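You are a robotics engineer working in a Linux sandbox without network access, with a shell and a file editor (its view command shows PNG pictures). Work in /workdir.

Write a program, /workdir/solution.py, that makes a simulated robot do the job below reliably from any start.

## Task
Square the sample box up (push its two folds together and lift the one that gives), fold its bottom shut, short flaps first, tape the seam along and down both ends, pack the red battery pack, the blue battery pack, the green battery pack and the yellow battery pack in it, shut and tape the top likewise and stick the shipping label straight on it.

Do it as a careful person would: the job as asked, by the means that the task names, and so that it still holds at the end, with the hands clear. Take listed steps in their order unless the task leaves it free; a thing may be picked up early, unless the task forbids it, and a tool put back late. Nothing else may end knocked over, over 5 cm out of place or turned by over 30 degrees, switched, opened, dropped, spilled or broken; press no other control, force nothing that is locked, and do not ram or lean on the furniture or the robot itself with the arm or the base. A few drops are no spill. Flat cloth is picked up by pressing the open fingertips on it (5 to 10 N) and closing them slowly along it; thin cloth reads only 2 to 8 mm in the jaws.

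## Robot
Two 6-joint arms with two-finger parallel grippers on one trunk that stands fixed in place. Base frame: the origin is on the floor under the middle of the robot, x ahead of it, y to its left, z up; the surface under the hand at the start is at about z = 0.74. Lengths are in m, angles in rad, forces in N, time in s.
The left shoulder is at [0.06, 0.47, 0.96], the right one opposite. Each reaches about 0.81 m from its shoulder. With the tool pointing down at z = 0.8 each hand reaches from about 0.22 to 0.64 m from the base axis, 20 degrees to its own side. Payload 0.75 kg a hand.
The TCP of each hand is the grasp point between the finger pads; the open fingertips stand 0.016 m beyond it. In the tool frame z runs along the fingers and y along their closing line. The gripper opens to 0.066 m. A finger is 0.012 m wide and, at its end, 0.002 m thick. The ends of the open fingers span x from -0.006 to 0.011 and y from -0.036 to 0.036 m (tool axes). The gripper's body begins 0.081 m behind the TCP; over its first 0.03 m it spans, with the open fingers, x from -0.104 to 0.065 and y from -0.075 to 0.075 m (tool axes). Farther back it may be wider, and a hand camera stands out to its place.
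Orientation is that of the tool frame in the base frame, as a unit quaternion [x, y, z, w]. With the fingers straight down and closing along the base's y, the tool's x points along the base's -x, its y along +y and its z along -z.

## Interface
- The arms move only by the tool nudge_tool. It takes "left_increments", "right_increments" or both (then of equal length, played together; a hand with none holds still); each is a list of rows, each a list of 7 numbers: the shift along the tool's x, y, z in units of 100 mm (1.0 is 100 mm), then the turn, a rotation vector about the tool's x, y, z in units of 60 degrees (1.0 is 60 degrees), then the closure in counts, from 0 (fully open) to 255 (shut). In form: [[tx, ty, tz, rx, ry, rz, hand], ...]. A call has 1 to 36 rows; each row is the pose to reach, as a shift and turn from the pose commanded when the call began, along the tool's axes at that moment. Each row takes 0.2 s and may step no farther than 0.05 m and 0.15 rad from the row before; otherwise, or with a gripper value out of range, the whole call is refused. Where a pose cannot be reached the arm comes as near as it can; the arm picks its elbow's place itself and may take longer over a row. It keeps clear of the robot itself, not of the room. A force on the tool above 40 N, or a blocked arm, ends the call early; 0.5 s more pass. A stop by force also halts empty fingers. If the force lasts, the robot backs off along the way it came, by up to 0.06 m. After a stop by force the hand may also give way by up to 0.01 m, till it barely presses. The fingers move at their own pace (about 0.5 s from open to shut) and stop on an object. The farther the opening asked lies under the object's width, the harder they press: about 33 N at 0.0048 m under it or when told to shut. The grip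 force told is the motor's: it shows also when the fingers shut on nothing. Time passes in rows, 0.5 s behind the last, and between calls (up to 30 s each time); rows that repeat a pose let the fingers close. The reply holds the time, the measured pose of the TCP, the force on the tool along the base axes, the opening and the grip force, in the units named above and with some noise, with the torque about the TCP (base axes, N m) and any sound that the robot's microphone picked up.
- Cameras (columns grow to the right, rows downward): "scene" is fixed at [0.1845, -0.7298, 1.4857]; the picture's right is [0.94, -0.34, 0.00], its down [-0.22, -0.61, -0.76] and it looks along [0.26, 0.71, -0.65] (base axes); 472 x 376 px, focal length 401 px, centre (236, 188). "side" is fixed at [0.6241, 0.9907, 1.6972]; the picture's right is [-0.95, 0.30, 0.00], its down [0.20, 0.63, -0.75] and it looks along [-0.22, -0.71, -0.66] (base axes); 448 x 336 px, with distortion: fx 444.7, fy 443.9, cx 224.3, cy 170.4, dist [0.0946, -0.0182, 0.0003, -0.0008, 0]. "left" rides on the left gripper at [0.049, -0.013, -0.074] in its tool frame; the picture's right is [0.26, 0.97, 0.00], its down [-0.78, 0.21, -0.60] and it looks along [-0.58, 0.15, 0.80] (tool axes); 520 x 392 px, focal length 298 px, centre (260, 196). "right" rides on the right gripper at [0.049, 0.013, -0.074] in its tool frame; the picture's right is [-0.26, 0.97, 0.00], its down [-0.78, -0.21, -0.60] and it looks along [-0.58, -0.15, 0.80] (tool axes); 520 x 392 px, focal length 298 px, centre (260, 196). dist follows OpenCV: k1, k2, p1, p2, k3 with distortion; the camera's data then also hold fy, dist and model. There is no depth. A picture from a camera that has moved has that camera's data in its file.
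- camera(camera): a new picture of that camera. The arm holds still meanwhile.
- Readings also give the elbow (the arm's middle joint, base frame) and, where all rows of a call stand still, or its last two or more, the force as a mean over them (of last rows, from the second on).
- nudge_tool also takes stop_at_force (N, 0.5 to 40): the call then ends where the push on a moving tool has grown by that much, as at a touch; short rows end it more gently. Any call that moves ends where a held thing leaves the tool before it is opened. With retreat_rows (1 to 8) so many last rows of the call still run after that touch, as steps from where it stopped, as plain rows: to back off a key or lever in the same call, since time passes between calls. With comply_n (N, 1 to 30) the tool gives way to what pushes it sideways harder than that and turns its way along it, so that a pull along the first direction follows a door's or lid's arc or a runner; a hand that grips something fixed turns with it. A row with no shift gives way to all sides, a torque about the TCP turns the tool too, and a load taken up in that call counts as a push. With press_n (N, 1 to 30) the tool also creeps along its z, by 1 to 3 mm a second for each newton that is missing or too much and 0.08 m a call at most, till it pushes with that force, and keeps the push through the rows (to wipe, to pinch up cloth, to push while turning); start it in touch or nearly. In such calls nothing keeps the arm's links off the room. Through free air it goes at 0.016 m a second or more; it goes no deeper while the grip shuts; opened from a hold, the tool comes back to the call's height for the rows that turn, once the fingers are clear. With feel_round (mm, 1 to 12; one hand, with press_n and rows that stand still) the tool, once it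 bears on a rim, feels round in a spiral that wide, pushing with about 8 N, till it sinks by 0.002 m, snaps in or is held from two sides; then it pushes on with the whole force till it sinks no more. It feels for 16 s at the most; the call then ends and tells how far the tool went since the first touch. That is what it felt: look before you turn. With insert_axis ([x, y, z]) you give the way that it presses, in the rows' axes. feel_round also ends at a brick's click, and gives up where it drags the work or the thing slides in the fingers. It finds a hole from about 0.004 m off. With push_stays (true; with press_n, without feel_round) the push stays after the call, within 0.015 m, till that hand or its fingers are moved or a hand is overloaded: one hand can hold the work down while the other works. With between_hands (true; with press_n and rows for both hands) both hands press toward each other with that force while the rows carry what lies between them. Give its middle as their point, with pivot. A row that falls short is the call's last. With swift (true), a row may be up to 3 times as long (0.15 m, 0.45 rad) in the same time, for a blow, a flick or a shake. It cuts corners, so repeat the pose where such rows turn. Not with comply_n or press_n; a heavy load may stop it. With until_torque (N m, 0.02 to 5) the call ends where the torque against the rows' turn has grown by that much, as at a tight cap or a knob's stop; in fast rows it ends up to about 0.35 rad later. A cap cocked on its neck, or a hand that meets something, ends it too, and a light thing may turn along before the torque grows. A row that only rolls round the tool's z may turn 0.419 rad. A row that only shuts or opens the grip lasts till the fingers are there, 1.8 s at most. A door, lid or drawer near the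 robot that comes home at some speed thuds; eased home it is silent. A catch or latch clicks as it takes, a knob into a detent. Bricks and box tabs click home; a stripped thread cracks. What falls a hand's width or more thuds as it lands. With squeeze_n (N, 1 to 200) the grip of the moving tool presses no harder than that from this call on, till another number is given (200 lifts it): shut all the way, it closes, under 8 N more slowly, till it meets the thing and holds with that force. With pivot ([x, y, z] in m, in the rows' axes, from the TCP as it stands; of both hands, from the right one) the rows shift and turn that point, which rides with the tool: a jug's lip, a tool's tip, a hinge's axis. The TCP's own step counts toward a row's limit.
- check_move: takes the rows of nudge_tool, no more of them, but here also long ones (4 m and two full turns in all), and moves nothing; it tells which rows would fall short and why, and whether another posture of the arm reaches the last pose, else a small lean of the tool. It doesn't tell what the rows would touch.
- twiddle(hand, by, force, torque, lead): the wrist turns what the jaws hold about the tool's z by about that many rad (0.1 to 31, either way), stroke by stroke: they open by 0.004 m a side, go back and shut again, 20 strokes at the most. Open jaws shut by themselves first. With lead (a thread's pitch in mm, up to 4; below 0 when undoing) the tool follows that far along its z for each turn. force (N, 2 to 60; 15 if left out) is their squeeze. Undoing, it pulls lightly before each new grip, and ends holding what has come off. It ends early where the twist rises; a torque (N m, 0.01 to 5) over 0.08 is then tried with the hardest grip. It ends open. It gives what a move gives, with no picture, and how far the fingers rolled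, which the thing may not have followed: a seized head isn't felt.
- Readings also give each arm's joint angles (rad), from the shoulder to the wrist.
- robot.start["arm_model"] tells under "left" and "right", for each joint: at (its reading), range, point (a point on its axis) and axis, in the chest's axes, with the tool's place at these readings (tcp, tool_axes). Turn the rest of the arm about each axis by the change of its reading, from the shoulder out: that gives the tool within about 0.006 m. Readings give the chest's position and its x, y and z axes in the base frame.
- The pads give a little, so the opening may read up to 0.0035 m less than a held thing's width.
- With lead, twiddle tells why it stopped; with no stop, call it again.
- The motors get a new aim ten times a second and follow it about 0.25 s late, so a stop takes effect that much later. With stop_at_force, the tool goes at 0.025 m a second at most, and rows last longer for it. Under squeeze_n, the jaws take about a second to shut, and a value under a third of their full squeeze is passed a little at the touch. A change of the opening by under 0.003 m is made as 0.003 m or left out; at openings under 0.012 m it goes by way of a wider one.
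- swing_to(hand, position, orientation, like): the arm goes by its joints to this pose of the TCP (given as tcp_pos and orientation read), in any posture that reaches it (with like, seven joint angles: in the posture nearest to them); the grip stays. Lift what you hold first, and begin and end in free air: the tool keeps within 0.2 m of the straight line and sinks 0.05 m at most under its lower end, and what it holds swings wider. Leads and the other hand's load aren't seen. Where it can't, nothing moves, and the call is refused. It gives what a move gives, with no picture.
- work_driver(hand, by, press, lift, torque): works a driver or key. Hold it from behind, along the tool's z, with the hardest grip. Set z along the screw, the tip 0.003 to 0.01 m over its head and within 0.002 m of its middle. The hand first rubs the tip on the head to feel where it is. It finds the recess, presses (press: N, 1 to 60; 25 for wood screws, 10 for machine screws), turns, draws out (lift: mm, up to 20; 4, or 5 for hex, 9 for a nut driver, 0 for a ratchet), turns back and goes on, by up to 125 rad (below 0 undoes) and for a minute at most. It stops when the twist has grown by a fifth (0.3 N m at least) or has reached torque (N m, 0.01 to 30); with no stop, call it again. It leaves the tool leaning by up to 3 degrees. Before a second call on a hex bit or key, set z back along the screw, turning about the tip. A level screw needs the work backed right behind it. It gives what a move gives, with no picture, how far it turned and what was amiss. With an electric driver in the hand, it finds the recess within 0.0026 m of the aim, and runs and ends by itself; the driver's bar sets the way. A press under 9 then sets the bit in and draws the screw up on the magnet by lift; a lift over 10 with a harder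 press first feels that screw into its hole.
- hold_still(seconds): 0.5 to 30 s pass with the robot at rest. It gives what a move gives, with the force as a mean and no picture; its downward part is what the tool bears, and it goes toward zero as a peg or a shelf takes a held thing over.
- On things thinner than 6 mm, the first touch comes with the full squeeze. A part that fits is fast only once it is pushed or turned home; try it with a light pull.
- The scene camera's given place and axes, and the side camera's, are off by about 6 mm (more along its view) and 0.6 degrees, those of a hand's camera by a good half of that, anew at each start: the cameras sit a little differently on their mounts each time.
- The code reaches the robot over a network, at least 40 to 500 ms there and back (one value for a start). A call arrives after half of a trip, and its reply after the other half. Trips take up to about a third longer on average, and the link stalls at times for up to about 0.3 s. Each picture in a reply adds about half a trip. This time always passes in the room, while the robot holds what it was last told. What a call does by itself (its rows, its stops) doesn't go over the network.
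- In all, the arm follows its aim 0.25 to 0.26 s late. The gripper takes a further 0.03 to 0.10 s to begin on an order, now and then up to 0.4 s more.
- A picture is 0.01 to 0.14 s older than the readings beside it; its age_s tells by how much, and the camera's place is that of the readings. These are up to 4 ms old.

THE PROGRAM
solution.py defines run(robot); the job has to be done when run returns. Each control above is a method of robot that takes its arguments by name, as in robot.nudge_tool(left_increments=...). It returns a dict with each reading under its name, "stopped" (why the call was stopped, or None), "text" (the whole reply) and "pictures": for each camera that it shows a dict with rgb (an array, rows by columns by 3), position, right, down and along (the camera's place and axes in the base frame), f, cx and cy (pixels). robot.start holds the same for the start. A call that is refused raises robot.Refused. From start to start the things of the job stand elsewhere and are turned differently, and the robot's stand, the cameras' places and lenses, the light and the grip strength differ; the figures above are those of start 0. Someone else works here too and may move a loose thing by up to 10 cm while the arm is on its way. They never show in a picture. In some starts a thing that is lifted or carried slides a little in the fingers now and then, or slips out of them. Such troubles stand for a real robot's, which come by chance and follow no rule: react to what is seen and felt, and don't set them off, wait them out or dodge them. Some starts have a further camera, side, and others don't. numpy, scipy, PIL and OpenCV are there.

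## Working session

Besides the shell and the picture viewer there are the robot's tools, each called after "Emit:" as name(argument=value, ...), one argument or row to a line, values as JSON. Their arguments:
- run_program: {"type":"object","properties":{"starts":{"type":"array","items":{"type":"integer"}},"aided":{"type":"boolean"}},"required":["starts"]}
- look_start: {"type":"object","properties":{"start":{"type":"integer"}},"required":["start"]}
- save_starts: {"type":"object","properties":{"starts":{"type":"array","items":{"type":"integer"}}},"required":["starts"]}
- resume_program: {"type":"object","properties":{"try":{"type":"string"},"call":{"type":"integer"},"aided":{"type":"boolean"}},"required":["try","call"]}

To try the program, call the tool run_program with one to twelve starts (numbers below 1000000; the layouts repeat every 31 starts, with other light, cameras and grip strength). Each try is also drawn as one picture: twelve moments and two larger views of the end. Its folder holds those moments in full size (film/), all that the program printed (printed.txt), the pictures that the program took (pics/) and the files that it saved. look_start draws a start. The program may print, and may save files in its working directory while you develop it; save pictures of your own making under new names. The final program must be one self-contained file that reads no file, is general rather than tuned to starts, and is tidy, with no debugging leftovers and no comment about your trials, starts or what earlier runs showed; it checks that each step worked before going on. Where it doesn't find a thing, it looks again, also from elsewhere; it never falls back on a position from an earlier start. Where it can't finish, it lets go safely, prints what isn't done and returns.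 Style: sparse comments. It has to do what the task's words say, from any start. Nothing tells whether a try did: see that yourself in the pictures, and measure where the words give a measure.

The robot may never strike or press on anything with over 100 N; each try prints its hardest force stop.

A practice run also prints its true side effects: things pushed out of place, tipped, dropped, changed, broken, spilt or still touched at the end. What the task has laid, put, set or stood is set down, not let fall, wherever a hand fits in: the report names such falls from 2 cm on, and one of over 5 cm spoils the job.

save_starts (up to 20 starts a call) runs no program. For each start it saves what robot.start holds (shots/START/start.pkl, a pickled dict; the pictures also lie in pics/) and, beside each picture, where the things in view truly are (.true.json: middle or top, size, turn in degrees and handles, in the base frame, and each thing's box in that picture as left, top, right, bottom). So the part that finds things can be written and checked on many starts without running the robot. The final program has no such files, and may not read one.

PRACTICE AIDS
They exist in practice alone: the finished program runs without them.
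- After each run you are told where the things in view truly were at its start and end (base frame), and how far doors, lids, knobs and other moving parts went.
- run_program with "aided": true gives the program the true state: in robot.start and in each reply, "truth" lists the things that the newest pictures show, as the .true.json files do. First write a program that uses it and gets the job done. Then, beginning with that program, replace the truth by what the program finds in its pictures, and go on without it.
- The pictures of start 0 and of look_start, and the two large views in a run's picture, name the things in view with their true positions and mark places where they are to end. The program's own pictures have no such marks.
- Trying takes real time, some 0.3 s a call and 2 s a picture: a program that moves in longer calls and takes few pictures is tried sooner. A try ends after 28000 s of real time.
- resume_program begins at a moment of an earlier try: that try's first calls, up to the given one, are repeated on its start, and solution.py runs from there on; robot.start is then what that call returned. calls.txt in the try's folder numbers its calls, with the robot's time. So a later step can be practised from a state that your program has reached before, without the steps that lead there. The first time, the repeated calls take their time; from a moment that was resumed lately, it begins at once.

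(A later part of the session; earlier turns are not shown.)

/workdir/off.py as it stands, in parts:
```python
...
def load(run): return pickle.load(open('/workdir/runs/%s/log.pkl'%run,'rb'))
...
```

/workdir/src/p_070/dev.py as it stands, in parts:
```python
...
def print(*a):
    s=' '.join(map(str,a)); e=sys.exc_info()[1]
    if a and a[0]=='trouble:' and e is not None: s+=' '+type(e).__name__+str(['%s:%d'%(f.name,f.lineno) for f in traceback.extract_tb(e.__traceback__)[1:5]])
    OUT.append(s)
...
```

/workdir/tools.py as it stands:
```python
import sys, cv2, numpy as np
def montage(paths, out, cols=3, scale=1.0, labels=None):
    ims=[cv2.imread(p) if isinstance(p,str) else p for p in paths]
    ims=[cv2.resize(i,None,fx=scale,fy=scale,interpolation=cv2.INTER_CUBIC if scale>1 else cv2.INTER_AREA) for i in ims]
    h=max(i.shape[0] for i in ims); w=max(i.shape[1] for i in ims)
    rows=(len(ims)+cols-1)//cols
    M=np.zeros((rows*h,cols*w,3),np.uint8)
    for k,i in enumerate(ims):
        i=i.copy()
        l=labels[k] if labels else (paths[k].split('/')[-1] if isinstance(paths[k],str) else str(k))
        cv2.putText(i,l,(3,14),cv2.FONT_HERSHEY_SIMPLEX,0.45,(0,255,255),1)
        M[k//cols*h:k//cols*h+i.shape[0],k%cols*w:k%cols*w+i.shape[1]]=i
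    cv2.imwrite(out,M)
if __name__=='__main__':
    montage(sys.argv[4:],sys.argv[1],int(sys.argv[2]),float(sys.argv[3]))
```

Emit:
run_program(
  starts=[229,230,234,235,236,239,240,241,243,245],
  aided=false,
)

```text
start 229: the program ran to its end; ended at 1908 s after 882 calls; force stops 0; side effects: none; picture: runs/070_start229/film.png
truly, at the start (base frame, m): sample box middle [0.408, -0.306, 0.742], turned -65.0 degrees; battery pack middle [0.335, -0.041, 0.75], turned 8.0 degrees; sample box inside top [0.372, -0.323, 0.818], turned -65.0 degrees; battery pack middle [0.331, 0.11, 0.75], turned 81.0 degrees; battery pack middle [0.506, -0.107, 0.75], turned -6.0 degrees; battery pack middle [0.514, -0.003, 0.75], turned -33.0 degrees; shipping label middle [0.631, -0.097, 0.815], turned -94.0 degrees; sample box left bottom flap middle [0.321, -0.308, 0.748], turned to 0.0 degrees (shut 90.0, open 0.0); sample box left wall middle [0.394, -0.274, 0.748], turned to 2.0 degrees (shut 90.0, open 0.0); sample box front bottom flap middle [0.332, -0.341, 0.742], turned to 0.0 degrees (shut 90.0, open 0.0); clipboard middle [0.5, 0.175, 0.746], turned -88.0 degrees; sample box left top flap middle [0.466, -0.241, 0.748], turned to 0.0 degrees (shut 90.0, open 0.0); sample box front top flap middle [0.484, -0.271, 0.742], turned to 0.0 degrees (shut 90.0, open 0.0); sample box back bottom flap middle [0.395, -0.478, 0.751], turned to 0.0 degrees (shut 90.0, open 0.0); sample box back wall middle [0.471, -0.442, 0.751], turned to 178.0 degrees (shut 90.0, open 0.0); sample box back top flap middle [0.547, -0.407, 0.751], turned to 0.0 degrees (shut 90.0, open 0.0)
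truly, at the end (base frame, m): sample box middle [0.373, -0.085, 0.787], turned -178.0 degrees; battery pack middle [0.369, -0.005, 0.753], turned 91.0 degrees; sample box inside top [0.371, -0.008, 0.748], turned -178.0 degrees; battery pack middle [0.367, -0.011, 0.773], turned 92.0 degrees; battery pack middle [0.369, -0.006, 0.793], turned -88.0 degrees; battery pack middle [0.369, -0.013, 0.813], turned 92.0 degrees; shipping label middle [0.395, -0.013, 0.835], turned -85.0 degrees; sample box front top flap middle [0.372, -0.047, 0.833], turned to 90.2 degrees (shut 90.0, open 0.0)
truly, parts that move: sample box left bottom flap turns from 90 (shut) to 0 (open) degrees: 0 at the start, 0 to 153.2 on the way, 89.7 at the end; sample box left wall turns from 90 (shut) to 0 (open) degrees: 2 at the start, 2 to 135 on the way, 87.5 at the end; sample box front bottom flap turns from 90 (shut) to 0 (open) degrees: 0 at the start, -1.3 to 90.3 on the way, 90 at the end; sample box left top flap turns from 90 (shut) to 0 (open) degrees: 0 at the start, 0 to 150.7 on the way, 89.9 at the end; sample box front top flap turns from 90 (shut) to 0 (open) degrees: 0 at the start, -84.1 to 90.3 on the way, 90.2 at the end; sample box back bottom flap turns from 90 (shut) to 0 (open) degrees: 0 at the start, 0 to 90.3 on the way, 90 at the end; sample box back wall turns from 90 (shut) to 0 (open) degrees: 178 at the start, 45 to 178 on the way, 92.5 at the end; sample box back top flap turns from 90 (shut) to 0 (open) degrees: 0 at the start, -84.7 to 90.4 on the way, 90.2 at the end
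done

start 230: the program ran to its end; ended at 1685 s after 839 calls; force stops 0; side effects: none; picture: runs/070_start230/film.png
truly, at the start (base frame, m): sample box middle [0.396, -0.294, 0.742], turned -105.0 degrees; battery pack middle [0.336, -0.096, 0.75], turned 14.0 degrees; sample box inside top [0.357, -0.284, 0.818], turned -105.0 degrees; battery pack middle [0.308, 0.028, 0.75], turned 114.0 degrees; battery pack middle [0.484, -0.093, 0.75], turned -7.0 degrees; battery pack middle [0.474, 0.034, 0.75], turned -6.0 degrees; shipping label middle [0.601, -0.091, 0.815], turned -99.0 degrees; sample box back wall middle [0.357, -0.439, 0.751], turned to 178.0 degrees (shut 90.0, open 0.0); sample box back bottom flap middle [0.276, -0.417, 0.751], turned to 0.0 degrees (shut 90.0, open 0.0); sample box left wall middle [0.404, -0.26, 0.748], turned to 2.0 degrees (shut 90.0, open 0.0); sample box front bottom flap middle [0.314, -0.273, 0.742], turned to 0.0 degrees (shut 90.0, open 0.0); sample box back top flap middle [0.439, -0.46, 0.751], turned to 0.0 degrees (shut 90.0, open 0.0); sample box right wall middle [0.348, -0.473, 0.744], turned to 2.0 degrees (shut 90.0, open 0.0); sample box left bottom flap middle [0.327, -0.24, 0.748], turned to 0.0 degrees (shut 90.0, open 0.0); sample box right bottom flap middle [0.271, -0.452, 0.744], turned to -0.0 degrees (shut 90.0, open 0.0); sample box front top flap middle [0.477, -0.315, 0.742], turned to 0.0 degrees (shut 90.0, open 0.0)
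truly, at the end (base frame, m): sample box middle [0.401, -0.083, 0.787], turned -167.0 degrees; battery pack middle [0.381, -0.007, 0.753], turned -77.0 degrees; sample box inside top [0.384, -0.008, 0.748], turned -167.0 degrees; battery pack middle [0.38, -0.01, 0.773], turned -77.0 degrees; battery pack middle [0.38, -0.007, 0.793], turned 103.0 degrees; battery pack middle [0.379, -0.008, 0.813], turned 103.0 degrees; shipping label middle [0.406, -0.008, 0.835], turned -82.0 degrees
truly, parts that move: sample box back wall turns from 90 (shut) to 0 (open) degrees: 178 at the start, 45 to 178 on the way, 92.6 at the end; sample box back bottom flap turns from 90 (shut) to 0 (open) degrees: 0 at the start, 0 to 90.3 on the way, 90 at the end; sample box left wall turns from 90 (shut) to 0 (open) degrees: 2 at the start, 2 to 135 on the way, 87.4 at the end; sample box front bottom flap turns from 90 (shut) to 0 (open) degrees: 0 at the start, -0.6 to 90.3 on the way, 90 at the end; sample box back top flap turns from 90 (shut) to 0 (open) degrees: 0 at the start, -86.7 to 90.3 on the way, 90.1 at the end; sample box right wall turns from 90 (shut) to 0 (open) degrees: 2 at the start, 2 to 135 on the way, 87.4 at the end; sample box left bottom flap turns from 90 (shut) to 0 (open) degrees: 0 at the start, 0 to 150.6 on the way, 89.7 at the end; sample box right bottom flap turns from 90 (shut) to 0 (open) degrees: -0 at the start, -0 to 153.4 on the way, 89.7 at the end
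trouble: stopped in row 15 (right hand): the held thing left the tool; the commanded pose is now the measured one
done

start 234: the program ran to its end; ended at 1957 s after 911 calls; force stops 0; side effects: none; picture: runs/070_start234/film.png
truly, at the start (base frame, m): sample box middle [0.409, -0.067, 0.742], turned -87.0 degrees; battery pack middle [0.412, 0.116, 0.75], turned -28.0 degrees; sample box inside top [0.37, -0.068, 0.818], turned -87.0 degrees; battery pack middle [0.297, 0.239, 0.75], turned -73.0 degrees; battery pack middle [0.619, -0.056, 0.75], turned 66.0 degrees; battery pack middle [0.525, 0.123, 0.75], turned 87.0 degrees; shipping label middle [0.634, 0.094, 0.815], turned -88.0 degrees; sample box left bottom flap middle [0.328, -0.035, 0.748], turned to 0.0 degrees (shut 90.0, open 0.0); sample box front bottom flap middle [0.325, -0.071, 0.742], turned to 0.0 degrees (shut 90.0, open 0.0); sample box left wall middle [0.407, -0.032, 0.748], turned to 2.0 degrees (shut 90.0, open 0.0); sample box back bottom flap middle [0.333, -0.22, 0.751], turned to 0.0 degrees (shut 90.0, open 0.0); sample box back wall middle [0.416, -0.216, 0.751], turned to 178.0 degrees (shut 90.0, open 0.0); sample box left top flap middle [0.487, -0.028, 0.748], turned to 0.0 degrees (shut 90.0, open 0.0); sample box front top flap middle [0.493, -0.063, 0.742], turned to 0.0 degrees (shut 90.0, open 0.0); sample box right bottom flap middle [0.338, -0.255, 0.744], turned to -0.0 degrees (shut 90.0, open 0.0); sample box right wall middle [0.418, -0.252, 0.744], turned to 2.0 degrees (shut 90.0, open 0.0)
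truly, at the end (base frame, m): sample box middle [0.373, -0.103, 0.787], turned 180.0 degrees; battery pack middle [0.369, -0.024, 0.753], turned 91.0 degrees; sample box inside top [0.374, -0.026, 0.748], turned 180.0 degrees; battery pack middle [0.372, -0.031, 0.773], turned 90.0 degrees; battery pack middle [0.371, -0.026, 0.793], turned -91.0 degrees; battery pack middle [0.369, -0.027, 0.813], turned 89.0 degrees; shipping label middle [0.401, 0.002, 0.835], turned -90.0 degrees; red tape gun middle [0.515, -0.479, 0.769], turned 5.0 degrees; clipboard middle [0.5, 0.325, 0.746], turned -88.0 degrees; sample box front top flap middle [0.374, -0.065, 0.833], turned to 90.3 degrees (shut 90.0, open 0.0)
truly, parts that move: sample box left bottom flap turns from 90 (shut) to 0 (open) degrees: 0 at the start, 0 to 153.6 on the way, 89.7 at the end; sample box front bottom flap turns from 90 (shut) to 0 (open) degrees: 0 at the start, -0.2 to 90.4 on the way, 90 at the end; sample box left wall turns from 90 (shut) to 0 (open) degrees: 2 at the start, 2 to 135 on the way, 87.5 at the end; sample box back bottom flap turns from 90 (shut) to 0 (open) degrees: 0 at the start, 0 to 90.3 on the way, 90 at the end; sample box back wall turns from 90 (shut) to 0 (open) degrees: 178 at the start, 45 to 178 on the way, 92.5 at the end; sample box left top flap turns from 90 (shut) to 0 (open) degrees: 0 at the start, 0 to 153.7 on the way, 92.9 at the end; sample box front top flap turns from 90 (shut) to 0 (open) degrees: 0 at the start, -85.1 to 90.4 on the way, 90.3 at the end; sample box right bottom flap turns from 90 (shut) to 0 (open) degrees: -0 at the start, -0 to 149.4 on the way, 89.7 at the end
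trouble: stopped in row 6 (left hand): the held thing left the tool; the commanded pose is now the measured one
trouble: stopped in row 36 (right hand): the held thing left the tool; the commanded pose is now the measured one
trouble: stopped in row 21 (left hand): the held thing left the tool; the commanded pose is now the measured one
done

start 235: the program ran to its end; ended at 1775 s after 829 calls; force stops 0; side effects: none; picture: runs/070_start235/film.png
truly, at the start (base frame, m): sample box middle [0.393, -0.201, 0.742], turned -59.0 degrees; battery pack middle [0.338, 0.024, 0.75], turned -135.0 degrees; sample box inside top [0.359, -0.222, 0.818], turned -59.0 degrees; battery pack middle [0.311, 0.188, 0.75], turned 0.0 degrees; battery pack middle [0.607, -0.145, 0.75], turned -97.0 degrees; battery pack middle [0.476, 0.1, 0.75], turned -1.0 degrees; shipping label middle [0.598, 0.052, 0.815], turned -103.0 degrees; sample box left wall middle [0.375, -0.171, 0.748], turned to 2.0 degrees (shut 90.0, open 0.0); sample box left bottom flap middle [0.306, -0.212, 0.748], turned to 0.0 degrees (shut 90.0, open 0.0); sample box front bottom flap middle [0.321, -0.245, 0.742], turned to 0.0 degrees (shut 90.0, open 0.0); sample box left top flap middle [0.444, -0.13, 0.748], turned to 0.0 degrees (shut 90.0, open 0.0); sample box front top flap middle [0.465, -0.158, 0.742], turned to 0.0 degrees (shut 90.0, open 0.0); sample box back wall middle [0.47, -0.33, 0.751], turned to 178.0 degrees (shut 90.0, open 0.0); sample box back bottom flap middle [0.398, -0.373, 0.751], turned to 0.0 degrees (shut 90.0, open 0.0); sample box back top flap middle [0.542, -0.287, 0.751], turned to 0.0 degrees (shut 90.0, open 0.0); clipboard middle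 [0.5, 0.275, 0.746], turned -88.0 degrees
truly, at the end (base frame, m): sample box middle [0.365, -0.098, 0.787], turned 180.0 degrees; battery pack middle [0.36, -0.02, 0.753], turned -90.0 degrees; sample box inside top [0.365, -0.021, 0.748], turned 180.0 degrees; battery pack middle [0.359, -0.022, 0.773], turned 90.0 degrees; battery pack middle [0.363, -0.019, 0.793], turned -90.0 degrees; battery pack middle [0.362, -0.025, 0.813], turned 90.0 degrees; shipping label middle [0.39, 0.008, 0.835], turned -89.0 degrees; sample box front top flap middle [0.365, -0.06, 0.833], turned to 90.2 degrees (shut 90.0, open 0.0); red tape gun middle [0.492, -0.526, 0.769], turned 8.0 degrees; clipboard middle [0.5, 0.275, 0.746], turned -88.0 degrees
truly, parts that move: sample box left wall turns from 90 (shut) to 0 (open) degrees: 2 at the start, 2 to 135 on the way, 87.4 at the end; sample box left bottom flap turns from 90 (shut) to 0 (open) degrees: 0 at the start, 0 to 153.8 on the way, 89.7 at the end; sample box front bottom flap turns from 90 (shut) to 0 (open) degrees: 0 at the start, -0.1 to 90.4 on the way, 90 at the end; sample box left top flap turns from 90 (shut) to 0 (open) degrees: 0 at the start, 0 to 152.9 on the way, 90.9 at the end; sample box front top flap turns from 90 (shut) to 0 (open) degrees: 0 at the start, -85.5 to 90.3 on the way, 90.2 at the end; sample box back wall turns from 90 (shut) to 0 (open) degrees: 178 at the start, 45 to 178 on the way, 92.6 at the end; sample box back bottom flap turns from 90 (shut) to 0 (open) degrees: 0 at the start, 0 to 90.4 on the way, 90 at the end; sample box back top flap turns from 90 (shut) to 0 (open) degrees: 0 at the start, -86.2 to 90.3 on the way, 90.2 at the end
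done

start 236: the program ran to its end; ended at 1774 s after 854 calls; force stops 0; side effects: none; picture: runs/070_start236/film.png
truly, at the start (base frame, m): sample box middle [0.459, -0.135, 0.742], turned -88.0 degrees; battery pack middle [0.347, 0.04, 0.75], turned 0.0 degrees; sample box inside top [0.419, -0.137, 0.818], turned -88.0 degrees; battery pack middle [0.318, 0.154, 0.75], turned -126.0 degrees; battery pack middle [0.48, 0.08, 0.75], turned -1.0 degrees; battery pack middle [0.448, 0.156, 0.75], turned -9.0 degrees; shipping label middle [0.601, 0.139, 0.815], turned -74.0 degrees; clipboard middle [0.5, 0.325, 0.746], turned -88.0 degrees; sample box left bottom flap middle [0.378, -0.103, 0.748], turned to 0.0 degrees (shut 90.0, open 0.0); label feeder middle [0.626, 0.146, 0.777], turned -74.0 degrees; sample box front bottom flap middle [0.375, -0.138, 0.742], turned to 0.0 degrees (shut 90.0, open 0.0); sample box left wall middle [0.458, -0.1, 0.748], turned to 2.0 degrees (shut 90.0, open 0.0); sample box back bottom flap middle [0.38, -0.288, 0.751], turned to 0.0 degrees (shut 90.0, open 0.0); sample box left top flap middle [0.538, -0.098, 0.748], turned to 0.0 degrees (shut 90.0, open 0.0); sample box back wall middle [0.464, -0.285, 0.751], turned to 178.0 degrees (shut 90.0, open 0.0); sample box front top flap middle [0.543, -0.133, 0.742], turned to 0.0 degrees (shut 90.0, open 0.0)
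truly, at the end (base frame, m): sample box middle [0.373, -0.093, 0.787], turned -179.0 degrees; battery pack middle [0.367, -0.016, 0.753], turned 91.0 degrees; sample box inside top [0.371, -0.017, 0.748], turned -179.0 degrees; battery pack middle [0.37, -0.021, 0.773], turned -89.0 degrees; battery pack middle [0.368, -0.018, 0.793], turned 91.0 degrees; battery pack middle [0.369, -0.022, 0.813], turned 91.0 degrees; shipping label middle [0.391, 0.021, 0.835], turned -88.0 degrees; red tape gun middle [0.446, -0.531, 0.769], turned -4.0 degrees; clipboard middle [0.5, 0.325, 0.746], turned -88.0 degrees; sample box front top flap middle [0.372, -0.055, 0.833], turned to 90.2 degrees (shut 90.0, open 0.0)
truly, parts that move: sample box left bottom flap turns from 90 (shut) to 0 (open) degrees: 0 at the start, 0 to 150.4 on the way, 89.7 at the end; sample box front bottom flap turns from 90 (shut) to 0 (open) degrees: 0 at the start, -0.4 to 90.3 on the way, 90 at the end; sample box left wall turns from 90 (shut) to 0 (open) degrees: 2 at the start, 2 to 135 on the way, 87.5 at the end; sample box back bottom flap turns from 90 (shut) to 0 (open) degrees: 0 at the start, 0 to 90.3 on the way, 90 at the end; sample box left top flap turns from 90 (shut) to 0 (open) degrees: 0 at the start, 0 to 147.8 on the way, 90 at the end; sample box back wall turns from 90 (shut) to 0 (open) degrees: 178 at the start, 45 to 178 on the way, 92.5 at the end; sample box front top flap turns from 90 (shut) to 0 (open) degrees: 0 at the start, -81.6 to 90.3 on the way, 90.2 at the end; sample box right bottom flap turns from 90 (shut) to 0 (open) degrees: -0 at the start, -0 to 150.7 on the way, 89.7 at the end
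trouble: stopped in row 5 (left hand): the held thing left the tool; the commanded pose is now the measured one
done

start 239: the simulator could not run this start; take another

start 240: the program ran to its end; ended at 2102 s after 888 calls; force stops 0; side effects: none; picture: runs/070_start240/film.png
truly, at the start (base frame, m): sample box middle [0.412, -0.223, 0.742], turned -85.0 degrees; battery pack middle [0.336, -0.042, 0.75], turned 148.0 degrees; sample box inside top [0.373, -0.227, 0.818], turned -85.0 degrees; battery pack middle [0.325, 0.076, 0.75], turned 17.0 degrees; battery pack middle [0.47, -0.025, 0.75], turned 85.0 degrees; battery pack middle [0.49, 0.087, 0.75], turned -6.0 degrees; shipping label middle [0.575, -0.09, 0.815], turned -68.0 degrees; sample box back wall middle [0.426, -0.372, 0.751], turned to 178.0 degrees (shut 90.0, open 0.0); sample box back bottom flap middle [0.342, -0.38, 0.751], turned to 0.0 degrees (shut 90.0, open 0.0); sample box right wall middle [0.429, -0.408, 0.744], turned to 2.0 degrees (shut 90.0, open 0.0); sample box back top flap middle [0.509, -0.365, 0.751], turned to 0.0 degrees (shut 90.0, open 0.0); sample box right bottom flap middle [0.349, -0.414, 0.744], turned to -0.0 degrees (shut 90.0, open 0.0); sample box right top flap middle [0.509, -0.4, 0.744], turned to -0.0 degrees (shut 90.0, open 0.0); sample box left wall middle [0.409, -0.188, 0.748], turned to 2.0 degrees (shut 90.0, open 0.0); sample box front bottom flap middle [0.329, -0.231, 0.742], turned to 0.0 degrees (shut 90.0, open 0.0); sample box front top flap middle [0.496, -0.216, 0.742], turned to 0.0 degrees (shut 90.0, open 0.0)
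truly, at the end (base frame, m): sample box middle [0.372, -0.081, 0.787], turned -180.0 degrees; battery pack middle [0.366, -0.006, 0.753], turned 91.0 degrees; sample box inside top [0.371, -0.005, 0.748], turned -180.0 degrees; battery pack middle [0.365, -0.005, 0.773], turned 90.0 degrees; battery pack middle [0.366, -0.006, 0.793], turned 91.0 degrees; battery pack middle [0.369, -0.005, 0.813], turned 90.0 degrees; shipping label middle [0.392, -0.021, 0.835], turned -90.0 degrees; red tape gun middle [0.475, -0.574, 0.769], turned 19.0 degrees; sample box front top flap middle [0.371, -0.043, 0.833], turned to 90.3 degrees (shut 90.0, open 0.0); clipboard middle [0.5, 0.225, 0.746], turned -88.0 degrees
truly, parts that move: sample box back wall turns from 90 (shut) to 0 (open) degrees: 178 at the start, 45 to 178 on the way, 92.5 at the end; sample box back bottom flap turns from 90 (shut) to 0 (open) degrees: 0 at the start, 0 to 90.4 on the way, 90 at the end; sample box right wall turns from 90 (shut) to 0 (open) degrees: 2 at the start, 2 to 135 on the way, 87.5 at the end; sample box back top flap turns from 90 (shut) to 0 (open) degrees: 0 at the start, -83.8 to 90.3 on the way, 90.2 at the end; sample box right bottom flap turns from 90 (shut) to 0 (open) degrees: -0 at the start, -0 to 153.1 on the way, 89.7 at the end; sample box right top flap turns from 90 (shut) to 0 (open) degrees: -0 at the start, -0 to 150.3 on the way, 90 at the end; sample box left wall turns from 90 (shut) to 0 (open) degrees: 2 at the start, 2 to 135 on the way, 87.5 at the end; sample box front bottom flap turns from 90 (shut) to 0 (open) degrees: 0 at the start, -1.1 to 90.3 on the way, 90 at the end
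trouble: stopped in row 7 (right hand): the held thing left the tool; the commanded pose is now the measured one
done

start 241: the program ran to its end; ended at 1836 s after 800 calls; force stops 0; side effects: none; picture: runs/070_start241/film.png
truly, at the start (base frame, m): sample box middle [0.428, -0.09, 0.742], turned -67.0 degrees; battery pack middle [0.304, 0.099, 0.75], turned 2.0 degrees; sample box inside top [0.391, -0.106, 0.818], turned -67.0 degrees; battery pack middle [0.343, 0.187, 0.75], turned -8.0 degrees; battery pack middle [0.472, 0.144, 0.75], turned -3.0 degrees; battery pack middle [0.493, 0.233, 0.75], turned -15.0 degrees; shipping label middle [0.615, 0.181, 0.815], turned -85.0 degrees; sample box left bottom flap middle [0.34, -0.089, 0.748], turned to 0.0 degrees (shut 90.0, open 0.0); sample box left wall middle [0.414, -0.058, 0.748], turned to 2.0 degrees (shut 90.0, open 0.0); sample box front bottom flap middle [0.35, -0.123, 0.742], turned to 0.0 degrees (shut 90.0, open 0.0); sample box left top flap middle [0.487, -0.026, 0.748], turned to 0.0 degrees (shut 90.0, open 0.0); sample box front top flap middle [0.505, -0.057, 0.742], turned to 0.0 degrees (shut 90.0, open 0.0); clipboard middle [0.5, 0.375, 0.746], turned -88.0 degrees; sample box back bottom flap middle [0.409, -0.261, 0.751], turned to 0.0 degrees (shut 90.0, open 0.0); label feeder middle [0.641, 0.184, 0.777], turned -85.0 degrees; sample box back wall middle [0.487, -0.228, 0.751], turned to 178.0 degrees (shut 90.0, open 0.0)
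truly, at the end (base frame, m): sample box middle [0.377, -0.093, 0.787], turned -180.0 degrees; battery pack middle [0.371, -0.011, 0.753], turned 91.0 degrees; sample box inside top [0.377, -0.016, 0.748], turned -180.0 degrees; battery pack middle [0.375, -0.019, 0.773], turned 90.0 degrees; battery pack middle [0.373, -0.013, 0.793], turned 91.0 degrees; battery pack middle [0.373, -0.017, 0.813], turned 90.0 degrees; shipping label middle [0.397, 0.016, 0.835], turned -90.0 degrees; red tape gun middle [0.473, -0.483, 0.769], turned 7.0 degrees; clipboard middle [0.5, 0.375, 0.746], turned -88.0 degrees; spare tape roll middle [0.36, -0.635, 0.764], turned 90.0 degrees; sample box front top flap middle [0.377, -0.054, 0.833], turned to 90.2 degrees (shut 90.0, open 0.0)
truly, parts that move: sample box left bottom flap turns from 90 (shut) to 0 (open) degrees: 0 at the start, 0 to 147.5 on the way, 89.7 at the end; sample box left wall turns from 90 (shut) to 0 (open) degrees: 2 at the start, 2 to 133.6 on the way, 87.4 at the end; sample box front bottom flap turns from 90 (shut) to 0 (open) degrees: 0 at the start, -0.8 to 90.3 on the way, 90 at the end; sample box left top flap turns from 90 (shut) to 0 (open) degrees: 0 at the start, 0 to 152.7 on the way, 91 at the end; sample box front top flap turns from 90 (shut) to 0 (open) degrees: 0 at the start, -85.6 to 90.3 on the way, 90.2 at the end; sample box back bottom flap turns from 90 (shut) to 0 (open) degrees: 0 at the start, 0 to 90.3 on the way, 90 at the end; sample box back wall turns from 90 (shut) to 0 (open) degrees: 178 at the start, 46.4 to 178 on the way, 92.6 at the end; sample box back top flap turns from 90 (shut) to 0 (open) degrees: 0 at the start, -85.4 to 90.3 on the way, 90.2 at the end
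done

start 243: the program ran to its end; ended at 2269 s after 969 calls; force stops 0; side effects: none; picture: runs/070_start243/film.png
truly, at the start (base frame, m): sample box middle [0.397, -0.19, 0.742], turned -103.0 degrees; battery pack middle [0.598, -0.078, 0.75], turned -54.0 degrees; sample box inside top [0.358, -0.181, 0.818], turned -103.0 degrees; battery pack middle [0.341, 0.121, 0.75], turned 17.0 degrees; battery pack middle [0.391, 0.002, 0.75], turned -160.0 degrees; battery pack middle [0.475, 0.091, 0.75], turned -1.0 degrees; shipping label middle [0.595, 0.091, 0.815], turned -88.0 degrees; sample box left wall middle [0.405, -0.156, 0.748], turned to 2.0 degrees (shut 90.0, open 0.0); sample box left bottom flap middle [0.327, -0.138, 0.748], turned to 0.0 degrees (shut 90.0, open 0.0); sample box front bottom flap middle [0.315, -0.171, 0.742], turned to 0.0 degrees (shut 90.0, open 0.0); sample box left top flap middle [0.483, -0.175, 0.748], turned to 0.0 degrees (shut 90.0, open 0.0); sample box front top flap middle [0.478, -0.21, 0.742], turned to 0.0 degrees (shut 90.0, open 0.0); sample box back wall middle [0.362, -0.336, 0.751], turned to 178.0 degrees (shut 90.0, open 0.0); sample box back bottom flap middle [0.281, -0.317, 0.751], turned to 0.0 degrees (shut 90.0, open 0.0); sample box back top flap middle [0.444, -0.356, 0.751], turned to 0.0 degrees (shut 90.0, open 0.0); sample box right wall middle [0.354, -0.371, 0.744], turned to 2.0 degrees (shut 90.0, open 0.0)
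truly, at the end (base frame, m): sample box middle [0.366, -0.093, 0.787], turned -179.0 degrees; sample box inside top [0.365, -0.017, 0.748], turned -179.0 degrees; battery pack middle [0.361, -0.017, 0.773], turned 91.0 degrees; battery pack middle [0.358, -0.019, 0.793], turned -89.0 degrees; battery pack middle [0.356, -0.016, 0.813], turned 91.0 degrees; shipping label middle [0.387, 0.015, 0.835], turned -89.0 degrees; red tape gun middle [0.457, -0.578, 0.769], turned 14.0 degrees; sample box front top flap middle [0.366, -0.055, 0.833], turned to 90.2 degrees (shut 90.0, open 0.0); clipboard middle [0.5, 0.275, 0.746], turned -88.0 degrees
truly, parts that move: sample box left wall turns from 90 (shut) to 0 (open) degrees: 2 at the start, 2 to 135 on the way, 87.8 at the end; sample box left bottom flap turns from 90 (shut) to 0 (open) degrees: 0 at the start, 0 to 152.7 on the way, 89.7 at the end; sample box front bottom flap turns from 90 (shut) to 0 (open) degrees: 0 at the start, -1 to 90.3 on the way, 90 at the end; sample box left top flap turns from 90 (shut) to 0 (open) degrees: 0 at the start, 0 to 151.1 on the way, 91.2 at the end; sample box front top flap turns from 90 (shut) to 0 (open) degrees: 0 at the start, -83.6 to 90.4 on the way, 90.2 at the end; sample box back wall turns from 90 (shut) to 0 (open) degrees: 178 at the start, 45 to 178 on the way, 92.2 at the end; sample box back bottom flap turns from 90 (shut) to 0 (open) degrees: 0 at the start, 0 to 90.4 on the way, 90 at the end; sample box back top flap turns from 90 (shut) to 0 (open) degrees: 0 at the start, -84.4 to 90.4 on the way, 90.3 at the end
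done

start 245: the program ran to its end; ended at 2176 s after 999 calls; force stops 0; side effects: none; picture: runs/070_start245/film.png
truly, at the start (base frame, m): sample box middle [0.537, -0.167, 0.742], turned -84.0 degrees; battery pack middle [0.374, 0.011, 0.75], turned 162.0 degrees; sample box inside top [0.497, -0.171, 0.818], turned -84.0 degrees; battery pack middle [0.343, 0.245, 0.75], turned -102.0 degrees; battery pack middle [0.511, 0.04, 0.75], turned -27.0 degrees; battery pack middle [0.458, 0.169, 0.75], turned 20.0 degrees; shipping label middle [0.676, 0.157, 0.815], turned -93.0 degrees; sample box left bottom flap middle [0.454, -0.14, 0.748], turned to 0.0 degrees (shut 90.0, open 0.0); sample box front bottom flap middle [0.453, -0.175, 0.742], turned to 0.0 degrees (shut 90.0, open 0.0); sample box left wall middle [0.533, -0.132, 0.748], turned to 2.0 degrees (shut 90.0, open 0.0); sample box back bottom flap middle [0.469, -0.324, 0.751], turned to 0.0 degrees (shut 90.0, open 0.0); sample box back wall middle [0.552, -0.316, 0.751], turned to 178.0 degrees (shut 90.0, open 0.0); sample box left top flap middle [0.613, -0.124, 0.748], turned to 0.0 degrees (shut 90.0, open 0.0); sample box front top flap middle [0.62, -0.158, 0.742], turned to 0.0 degrees (shut 90.0, open 0.0); sample box back top flap middle [0.635, -0.307, 0.751], turned to 0.0 degrees (shut 90.0, open 0.0)
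truly, at the end (base frame, m): sample box middle [0.361, -0.118, 0.861], turned 1.0 degrees; battery pack middle [0.421, 0.21, 0.75], turned 120.0 degrees; sample box inside top [0.359, -0.041, 0.901], turned 1.0 degrees; battery pack middle [0.342, 0.245, 0.75], turned -102.0 degrees; battery pack middle [0.349, 0.349, 0.75], turned 30.0 degrees; battery pack middle [0.533, 0.191, 0.75], turned 0.0 degrees; shipping label middle [0.676, 0.157, 0.815], turned -93.0 degrees; sample box front bottom flap middle [0.36, -0.079, 0.907], turned to 90.3 degrees (shut 90.0, open 0.0); sample box left bottom flap middle [0.289, -0.044, 0.903], turned to 90.7 degrees (shut 90.0, open 0.0); sample box left wall middle [0.251, -0.043, 0.861], turned to 87.4 degrees (shut 90.0, open 0.0); sample box front top flap middle [0.361, -0.117, 0.778], turned to 0.5 degrees (shut 90.0, open 0.0); sample box back wall middle [0.364, 0.036, 0.861], turned to 92.6 degrees (shut 90.0, open 0.0); sample box back bottom flap middle [0.365, -0.002, 0.907], turned to 90.3 degrees (shut 90.0, open 0.0)
truly, parts that move: sample box left bottom flap turns from 90 (shut) to 0 (open) degrees: 0 at the start, 0 to 153.2 on the way, 90.7 at the end; sample box front bottom flap turns from 90 (shut) to 0 (open) degrees: 0 at the start, -0.7 to 90.4 on the way, 90.3 at the end; sample box left wall turns from 90 (shut) to 0 (open) degrees: 2 at the start, 2 to 135 on the way, 87.4 at the end; sample box back bottom flap turns from 90 (shut) to 0 (open) degrees: 0 at the start, 0 to 90.4 on the way, 90.3 at the end; sample box back wall turns from 90 (shut) to 0 (open) degrees: 178 at the start, 45 to 178 on the way, 92.6 at the end; sample box left top flap turns from 90 (shut) to 0 (open) degrees: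 0 at the start, 0 to 0 on the way, 0 at the end; sample box front top flap turns from 90 (shut) to 0 (open) degrees: 0 at the start, -0.6 to 6 on the way, 0.5 at the end; sample box back top flap turns from 90 (shut) to 0 (open) degrees: 0 at the start, -4.4 to 2.7 on the way, 1.9 at the end
trouble: the tape does not hold the seam and both ends
trouble: the tape does not hold the seam and both ends
trouble: the tape does not hold the seam and both ends
trouble: the tape does not hold the seam and both ends
trouble: the tape does not hold the seam and both ends
trouble: the tape does not hold the seam and both ends
not done: tape the bottom; put the tape gun back; turn the box over; place the box for packing; spread the top flaps; pack the red battery pack; pack the blue battery pack; pack the green battery pack; pack the yellow battery pack; fold the short top flaps; fold the long top flaps; tape the top; put the tape gun back; stick the label on
```

```bash
cd /workdir; ls runs/070_start245 runs/070_start245/pics | head -20; ls runs/070_start245/pics | wc -l; ls runs/070_start245/pics | tail -40 | tr '\n' ' '; tail -n 5 runs/070_start245/calls.txt | cut -c1-200
```

```text
runs/070_start245:
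calls.txt
film
film.png
pics
printed.txt
solution.py

runs/070_start245/pics:
000_left.json
000_left.png
000_right.json
000_right.png
000_scene.json
000_scene.png
000_side.json
000_side.png
007_left.json
007_left.png
010_left.json
280
848_left.json 848_left.png 851_right.json 851_right.png 855_left.json 855_left.png 859_right.json 859_right.png 865_right.json 865_right.png 876_right.json 876_right.png 879_left.json 879_left.png 889_right.json 889_right.png 928_right.json 928_right.png 938_left.json 938_left.png 943_right.json 943_right.png 946_left.json 946_left.png 955_left.json 955_left.png 958_right.json 958_right.png 961_left.json 961_left.png 965_right.json 965_right.png 973_right.json 973_right.png 984_right.json 984_right.png 988_left.json 988_left.png 997_right.json 997_right.png 995 2171.5 s nudge_tool
996 2172.9 s nudge_tool
997 2174.2 s nudge_tool
998 2175.2 s nudge_tool
999 2176.1 s nudge_tool
```

View /workdir/runs/070_start245/film.png

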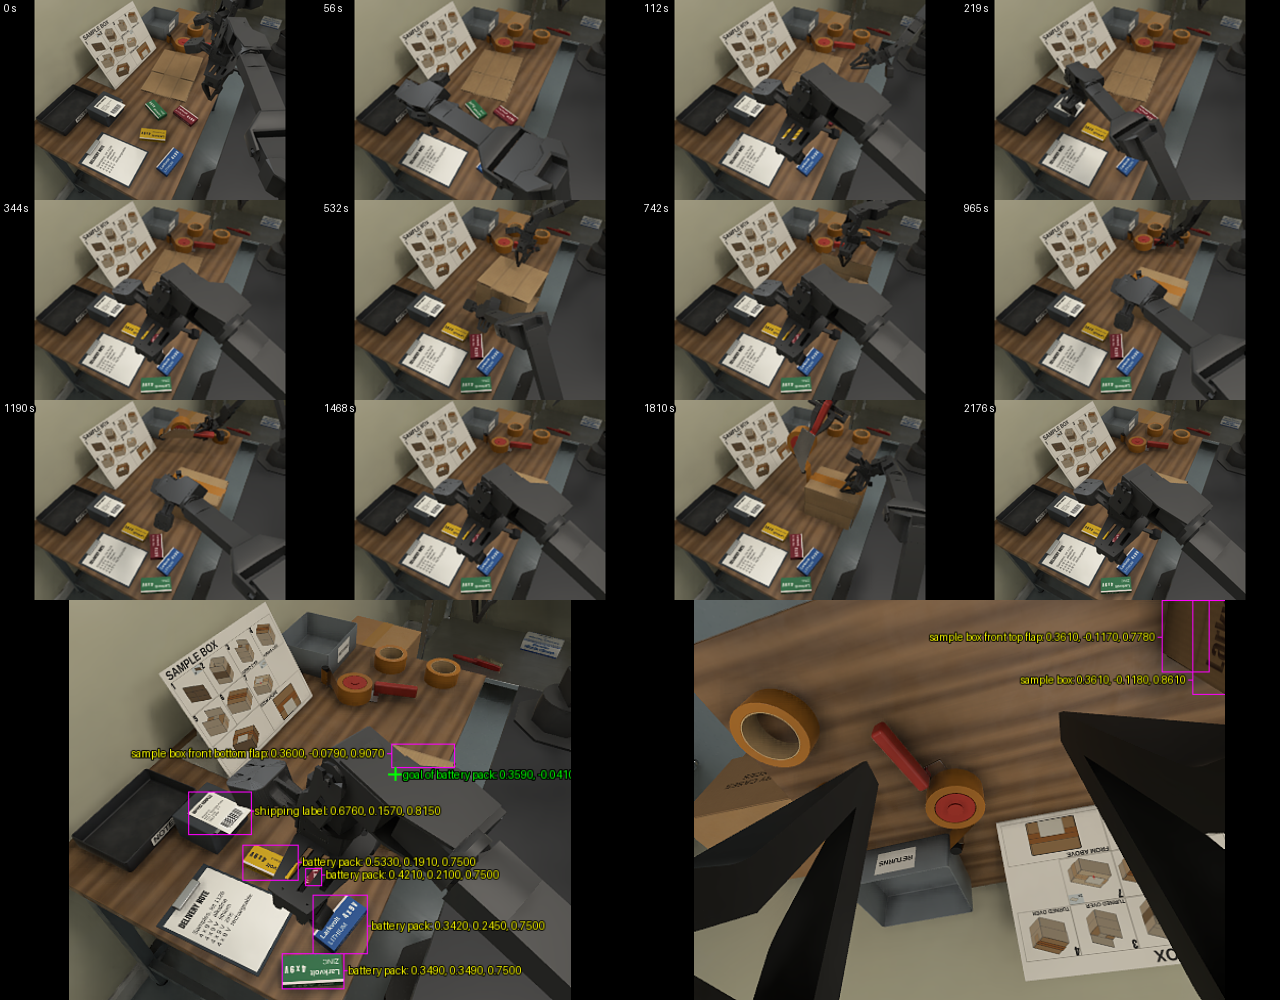

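```bash
cd /workdir; ls runs/070_start245/pics/*.png | sed 's#.*/##; s/.png//' | awk -F_ '$1>330' | tr '\n' ' '; cat runs/070_start245/pics/955_left.json | head -c 900
```

```text
1035_right 1046_left 1050_right 1053_left 341_left 346_right 350_left 362_left 365_right 381_left 384_right 400_left 403_right 407_left 417_left 420_right 424_right 431_right 443_right 446_left 456_right 494_right 505_left 509_right 512_left 522_left 525_right 528_left 532_right 542_right 554_right 557_left 566_right 606_right 616_left 620_right 623_left 632_left 636_right 639_left 643_right 649_right 660_right 664_left 673_right 712_right 722_left 726_right 729_left 739_left 742_right 745_left 749_right 758_right 770_right 773_left 783_right 822_right 832_left 836_right 839_left 848_left 851_right 855_left 859_right 865_right 876_right 879_left 889_right 928_right 938_left 943_right 946_left 955_left 958_right 961_left 965_right 973_right 984_right 988_left 997_right {"position": [0.2039, 0.1266, 1.1622], "right": [0.6328, 0.7649, -0.1209], "down": [0.5897, -0.3748, 0.7155], "along": [0.5019, -0.524, -0.6882], "f": 297.5, "cx": 260.0, "cy": 196.0, "age_s": 0.025}
```

```bash
cd /workdir; P=runs/070_start245/pics; python3 tools.py v/a.png 3 1.0 $P/512_left.png $P/528_left.png $P/623_left.png $P/729_left.png $P/946_left.png $P/1053_left.png
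```

```text
(no output)
```

View /workdir/v/a.png

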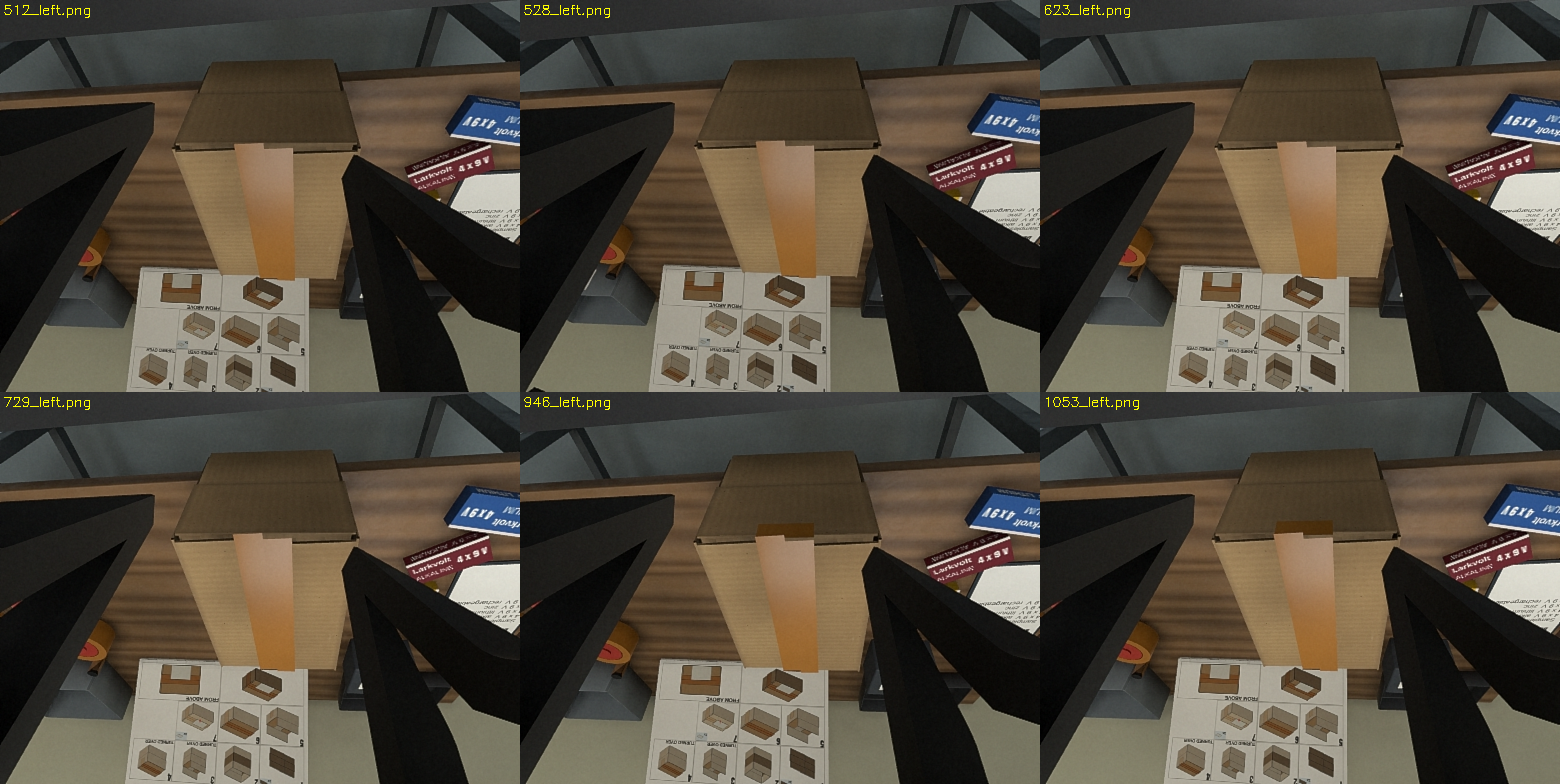

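```bash
cd /workdir; cat > t72.py <<'E'
import json,glob,sys,numpy as np,cv2
ims=[]
for run in sorted(glob.glob('runs/%s_start*'%sys.argv[1])):
    got=[]
    for f in sorted(glob.glob(run+'/pics/*_left.json'),key=lambda f:int(f.split('/')[-1].split('_')[0])):
        d=json.load(open(f)); p=np.array(d['position']); a=np.array(d['along'])
        if p[0]<0.2 and abs(p[1]+0.03)<0.09 and a[0]>0.3 and abs(a[1])<0.3 and p[2]<1.2: got.append(f)
    print(run,[g.split('/')[-1][:-10] for g in got])
    for f in got[:2]:
        im=cv2.imread(f[:-4]+'png')[50:290,150:380].copy(); cv2.putText(im,run[-3:]+' '+f.split('/')[-1][:-10],(3,14),0,0.5,(0,255,255),1); ims.append(im)
ims+=[ims[0]*0]*(-len(ims)%6); cv2.imwrite('v/a.png',np.vstack([np.hstack(ims[i:i+6]) for i in range(0,len(ims),6)]))
E
python3 t72.py 070; grep -n "tape\|trouble" runs/068_start185/out.txt | cut -c1-200 | head -30
```

```text
runs/070_start229 ['473', '876']
runs/070_start230 ['459', '814']
runs/070_start234 ['430', '860']
runs/070_start235 ['473', '821']
runs/070_start236 ['503', '853']
runs/070_start239 ['511', '527', '619', '967']
runs/070_start240 ['459', '850']
runs/070_start241 ['453', '796']
runs/070_start243 ['586', '969']
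runs/070_start245 ['512', '528', '623', '639', '729', '745', '839', '855', '946', '961', '1053']
40:== 9 tape the bottom [306] t=629
46:   [376] ['tape:2135', 'lay_strip:2208'] heard: snap
49:trouble: the tape does not hold the seam and both ends Trouble['tape:2138']
56:   [491] ['tape:2135', 'lay_strip:2208'] heard: snap
59:== 10 put the tape gun back [519] t=1059
94:== 20 tape the top [767] t=1561
100:   [838] ['tape:2135', 'lay_strip:2210'] heard: snap
103:trouble: the tape does not hold the seam and both ends Trouble['tape:2138']
110:   [923] ['tape:2135', 'lay_strip:2191'] heard: snap, rip
111:   [942] ['tape:2135', 'lay_strip:2208'] heard: snap
114:== 21 put the tape gun back [970] t=1987
121:trouble: stopped in row 1 (left hand): the force on the tool passed its limit at 46 N (the readings are from after the stop); the commanded pose is now the measured one Trouble['stick_label:2268',
```

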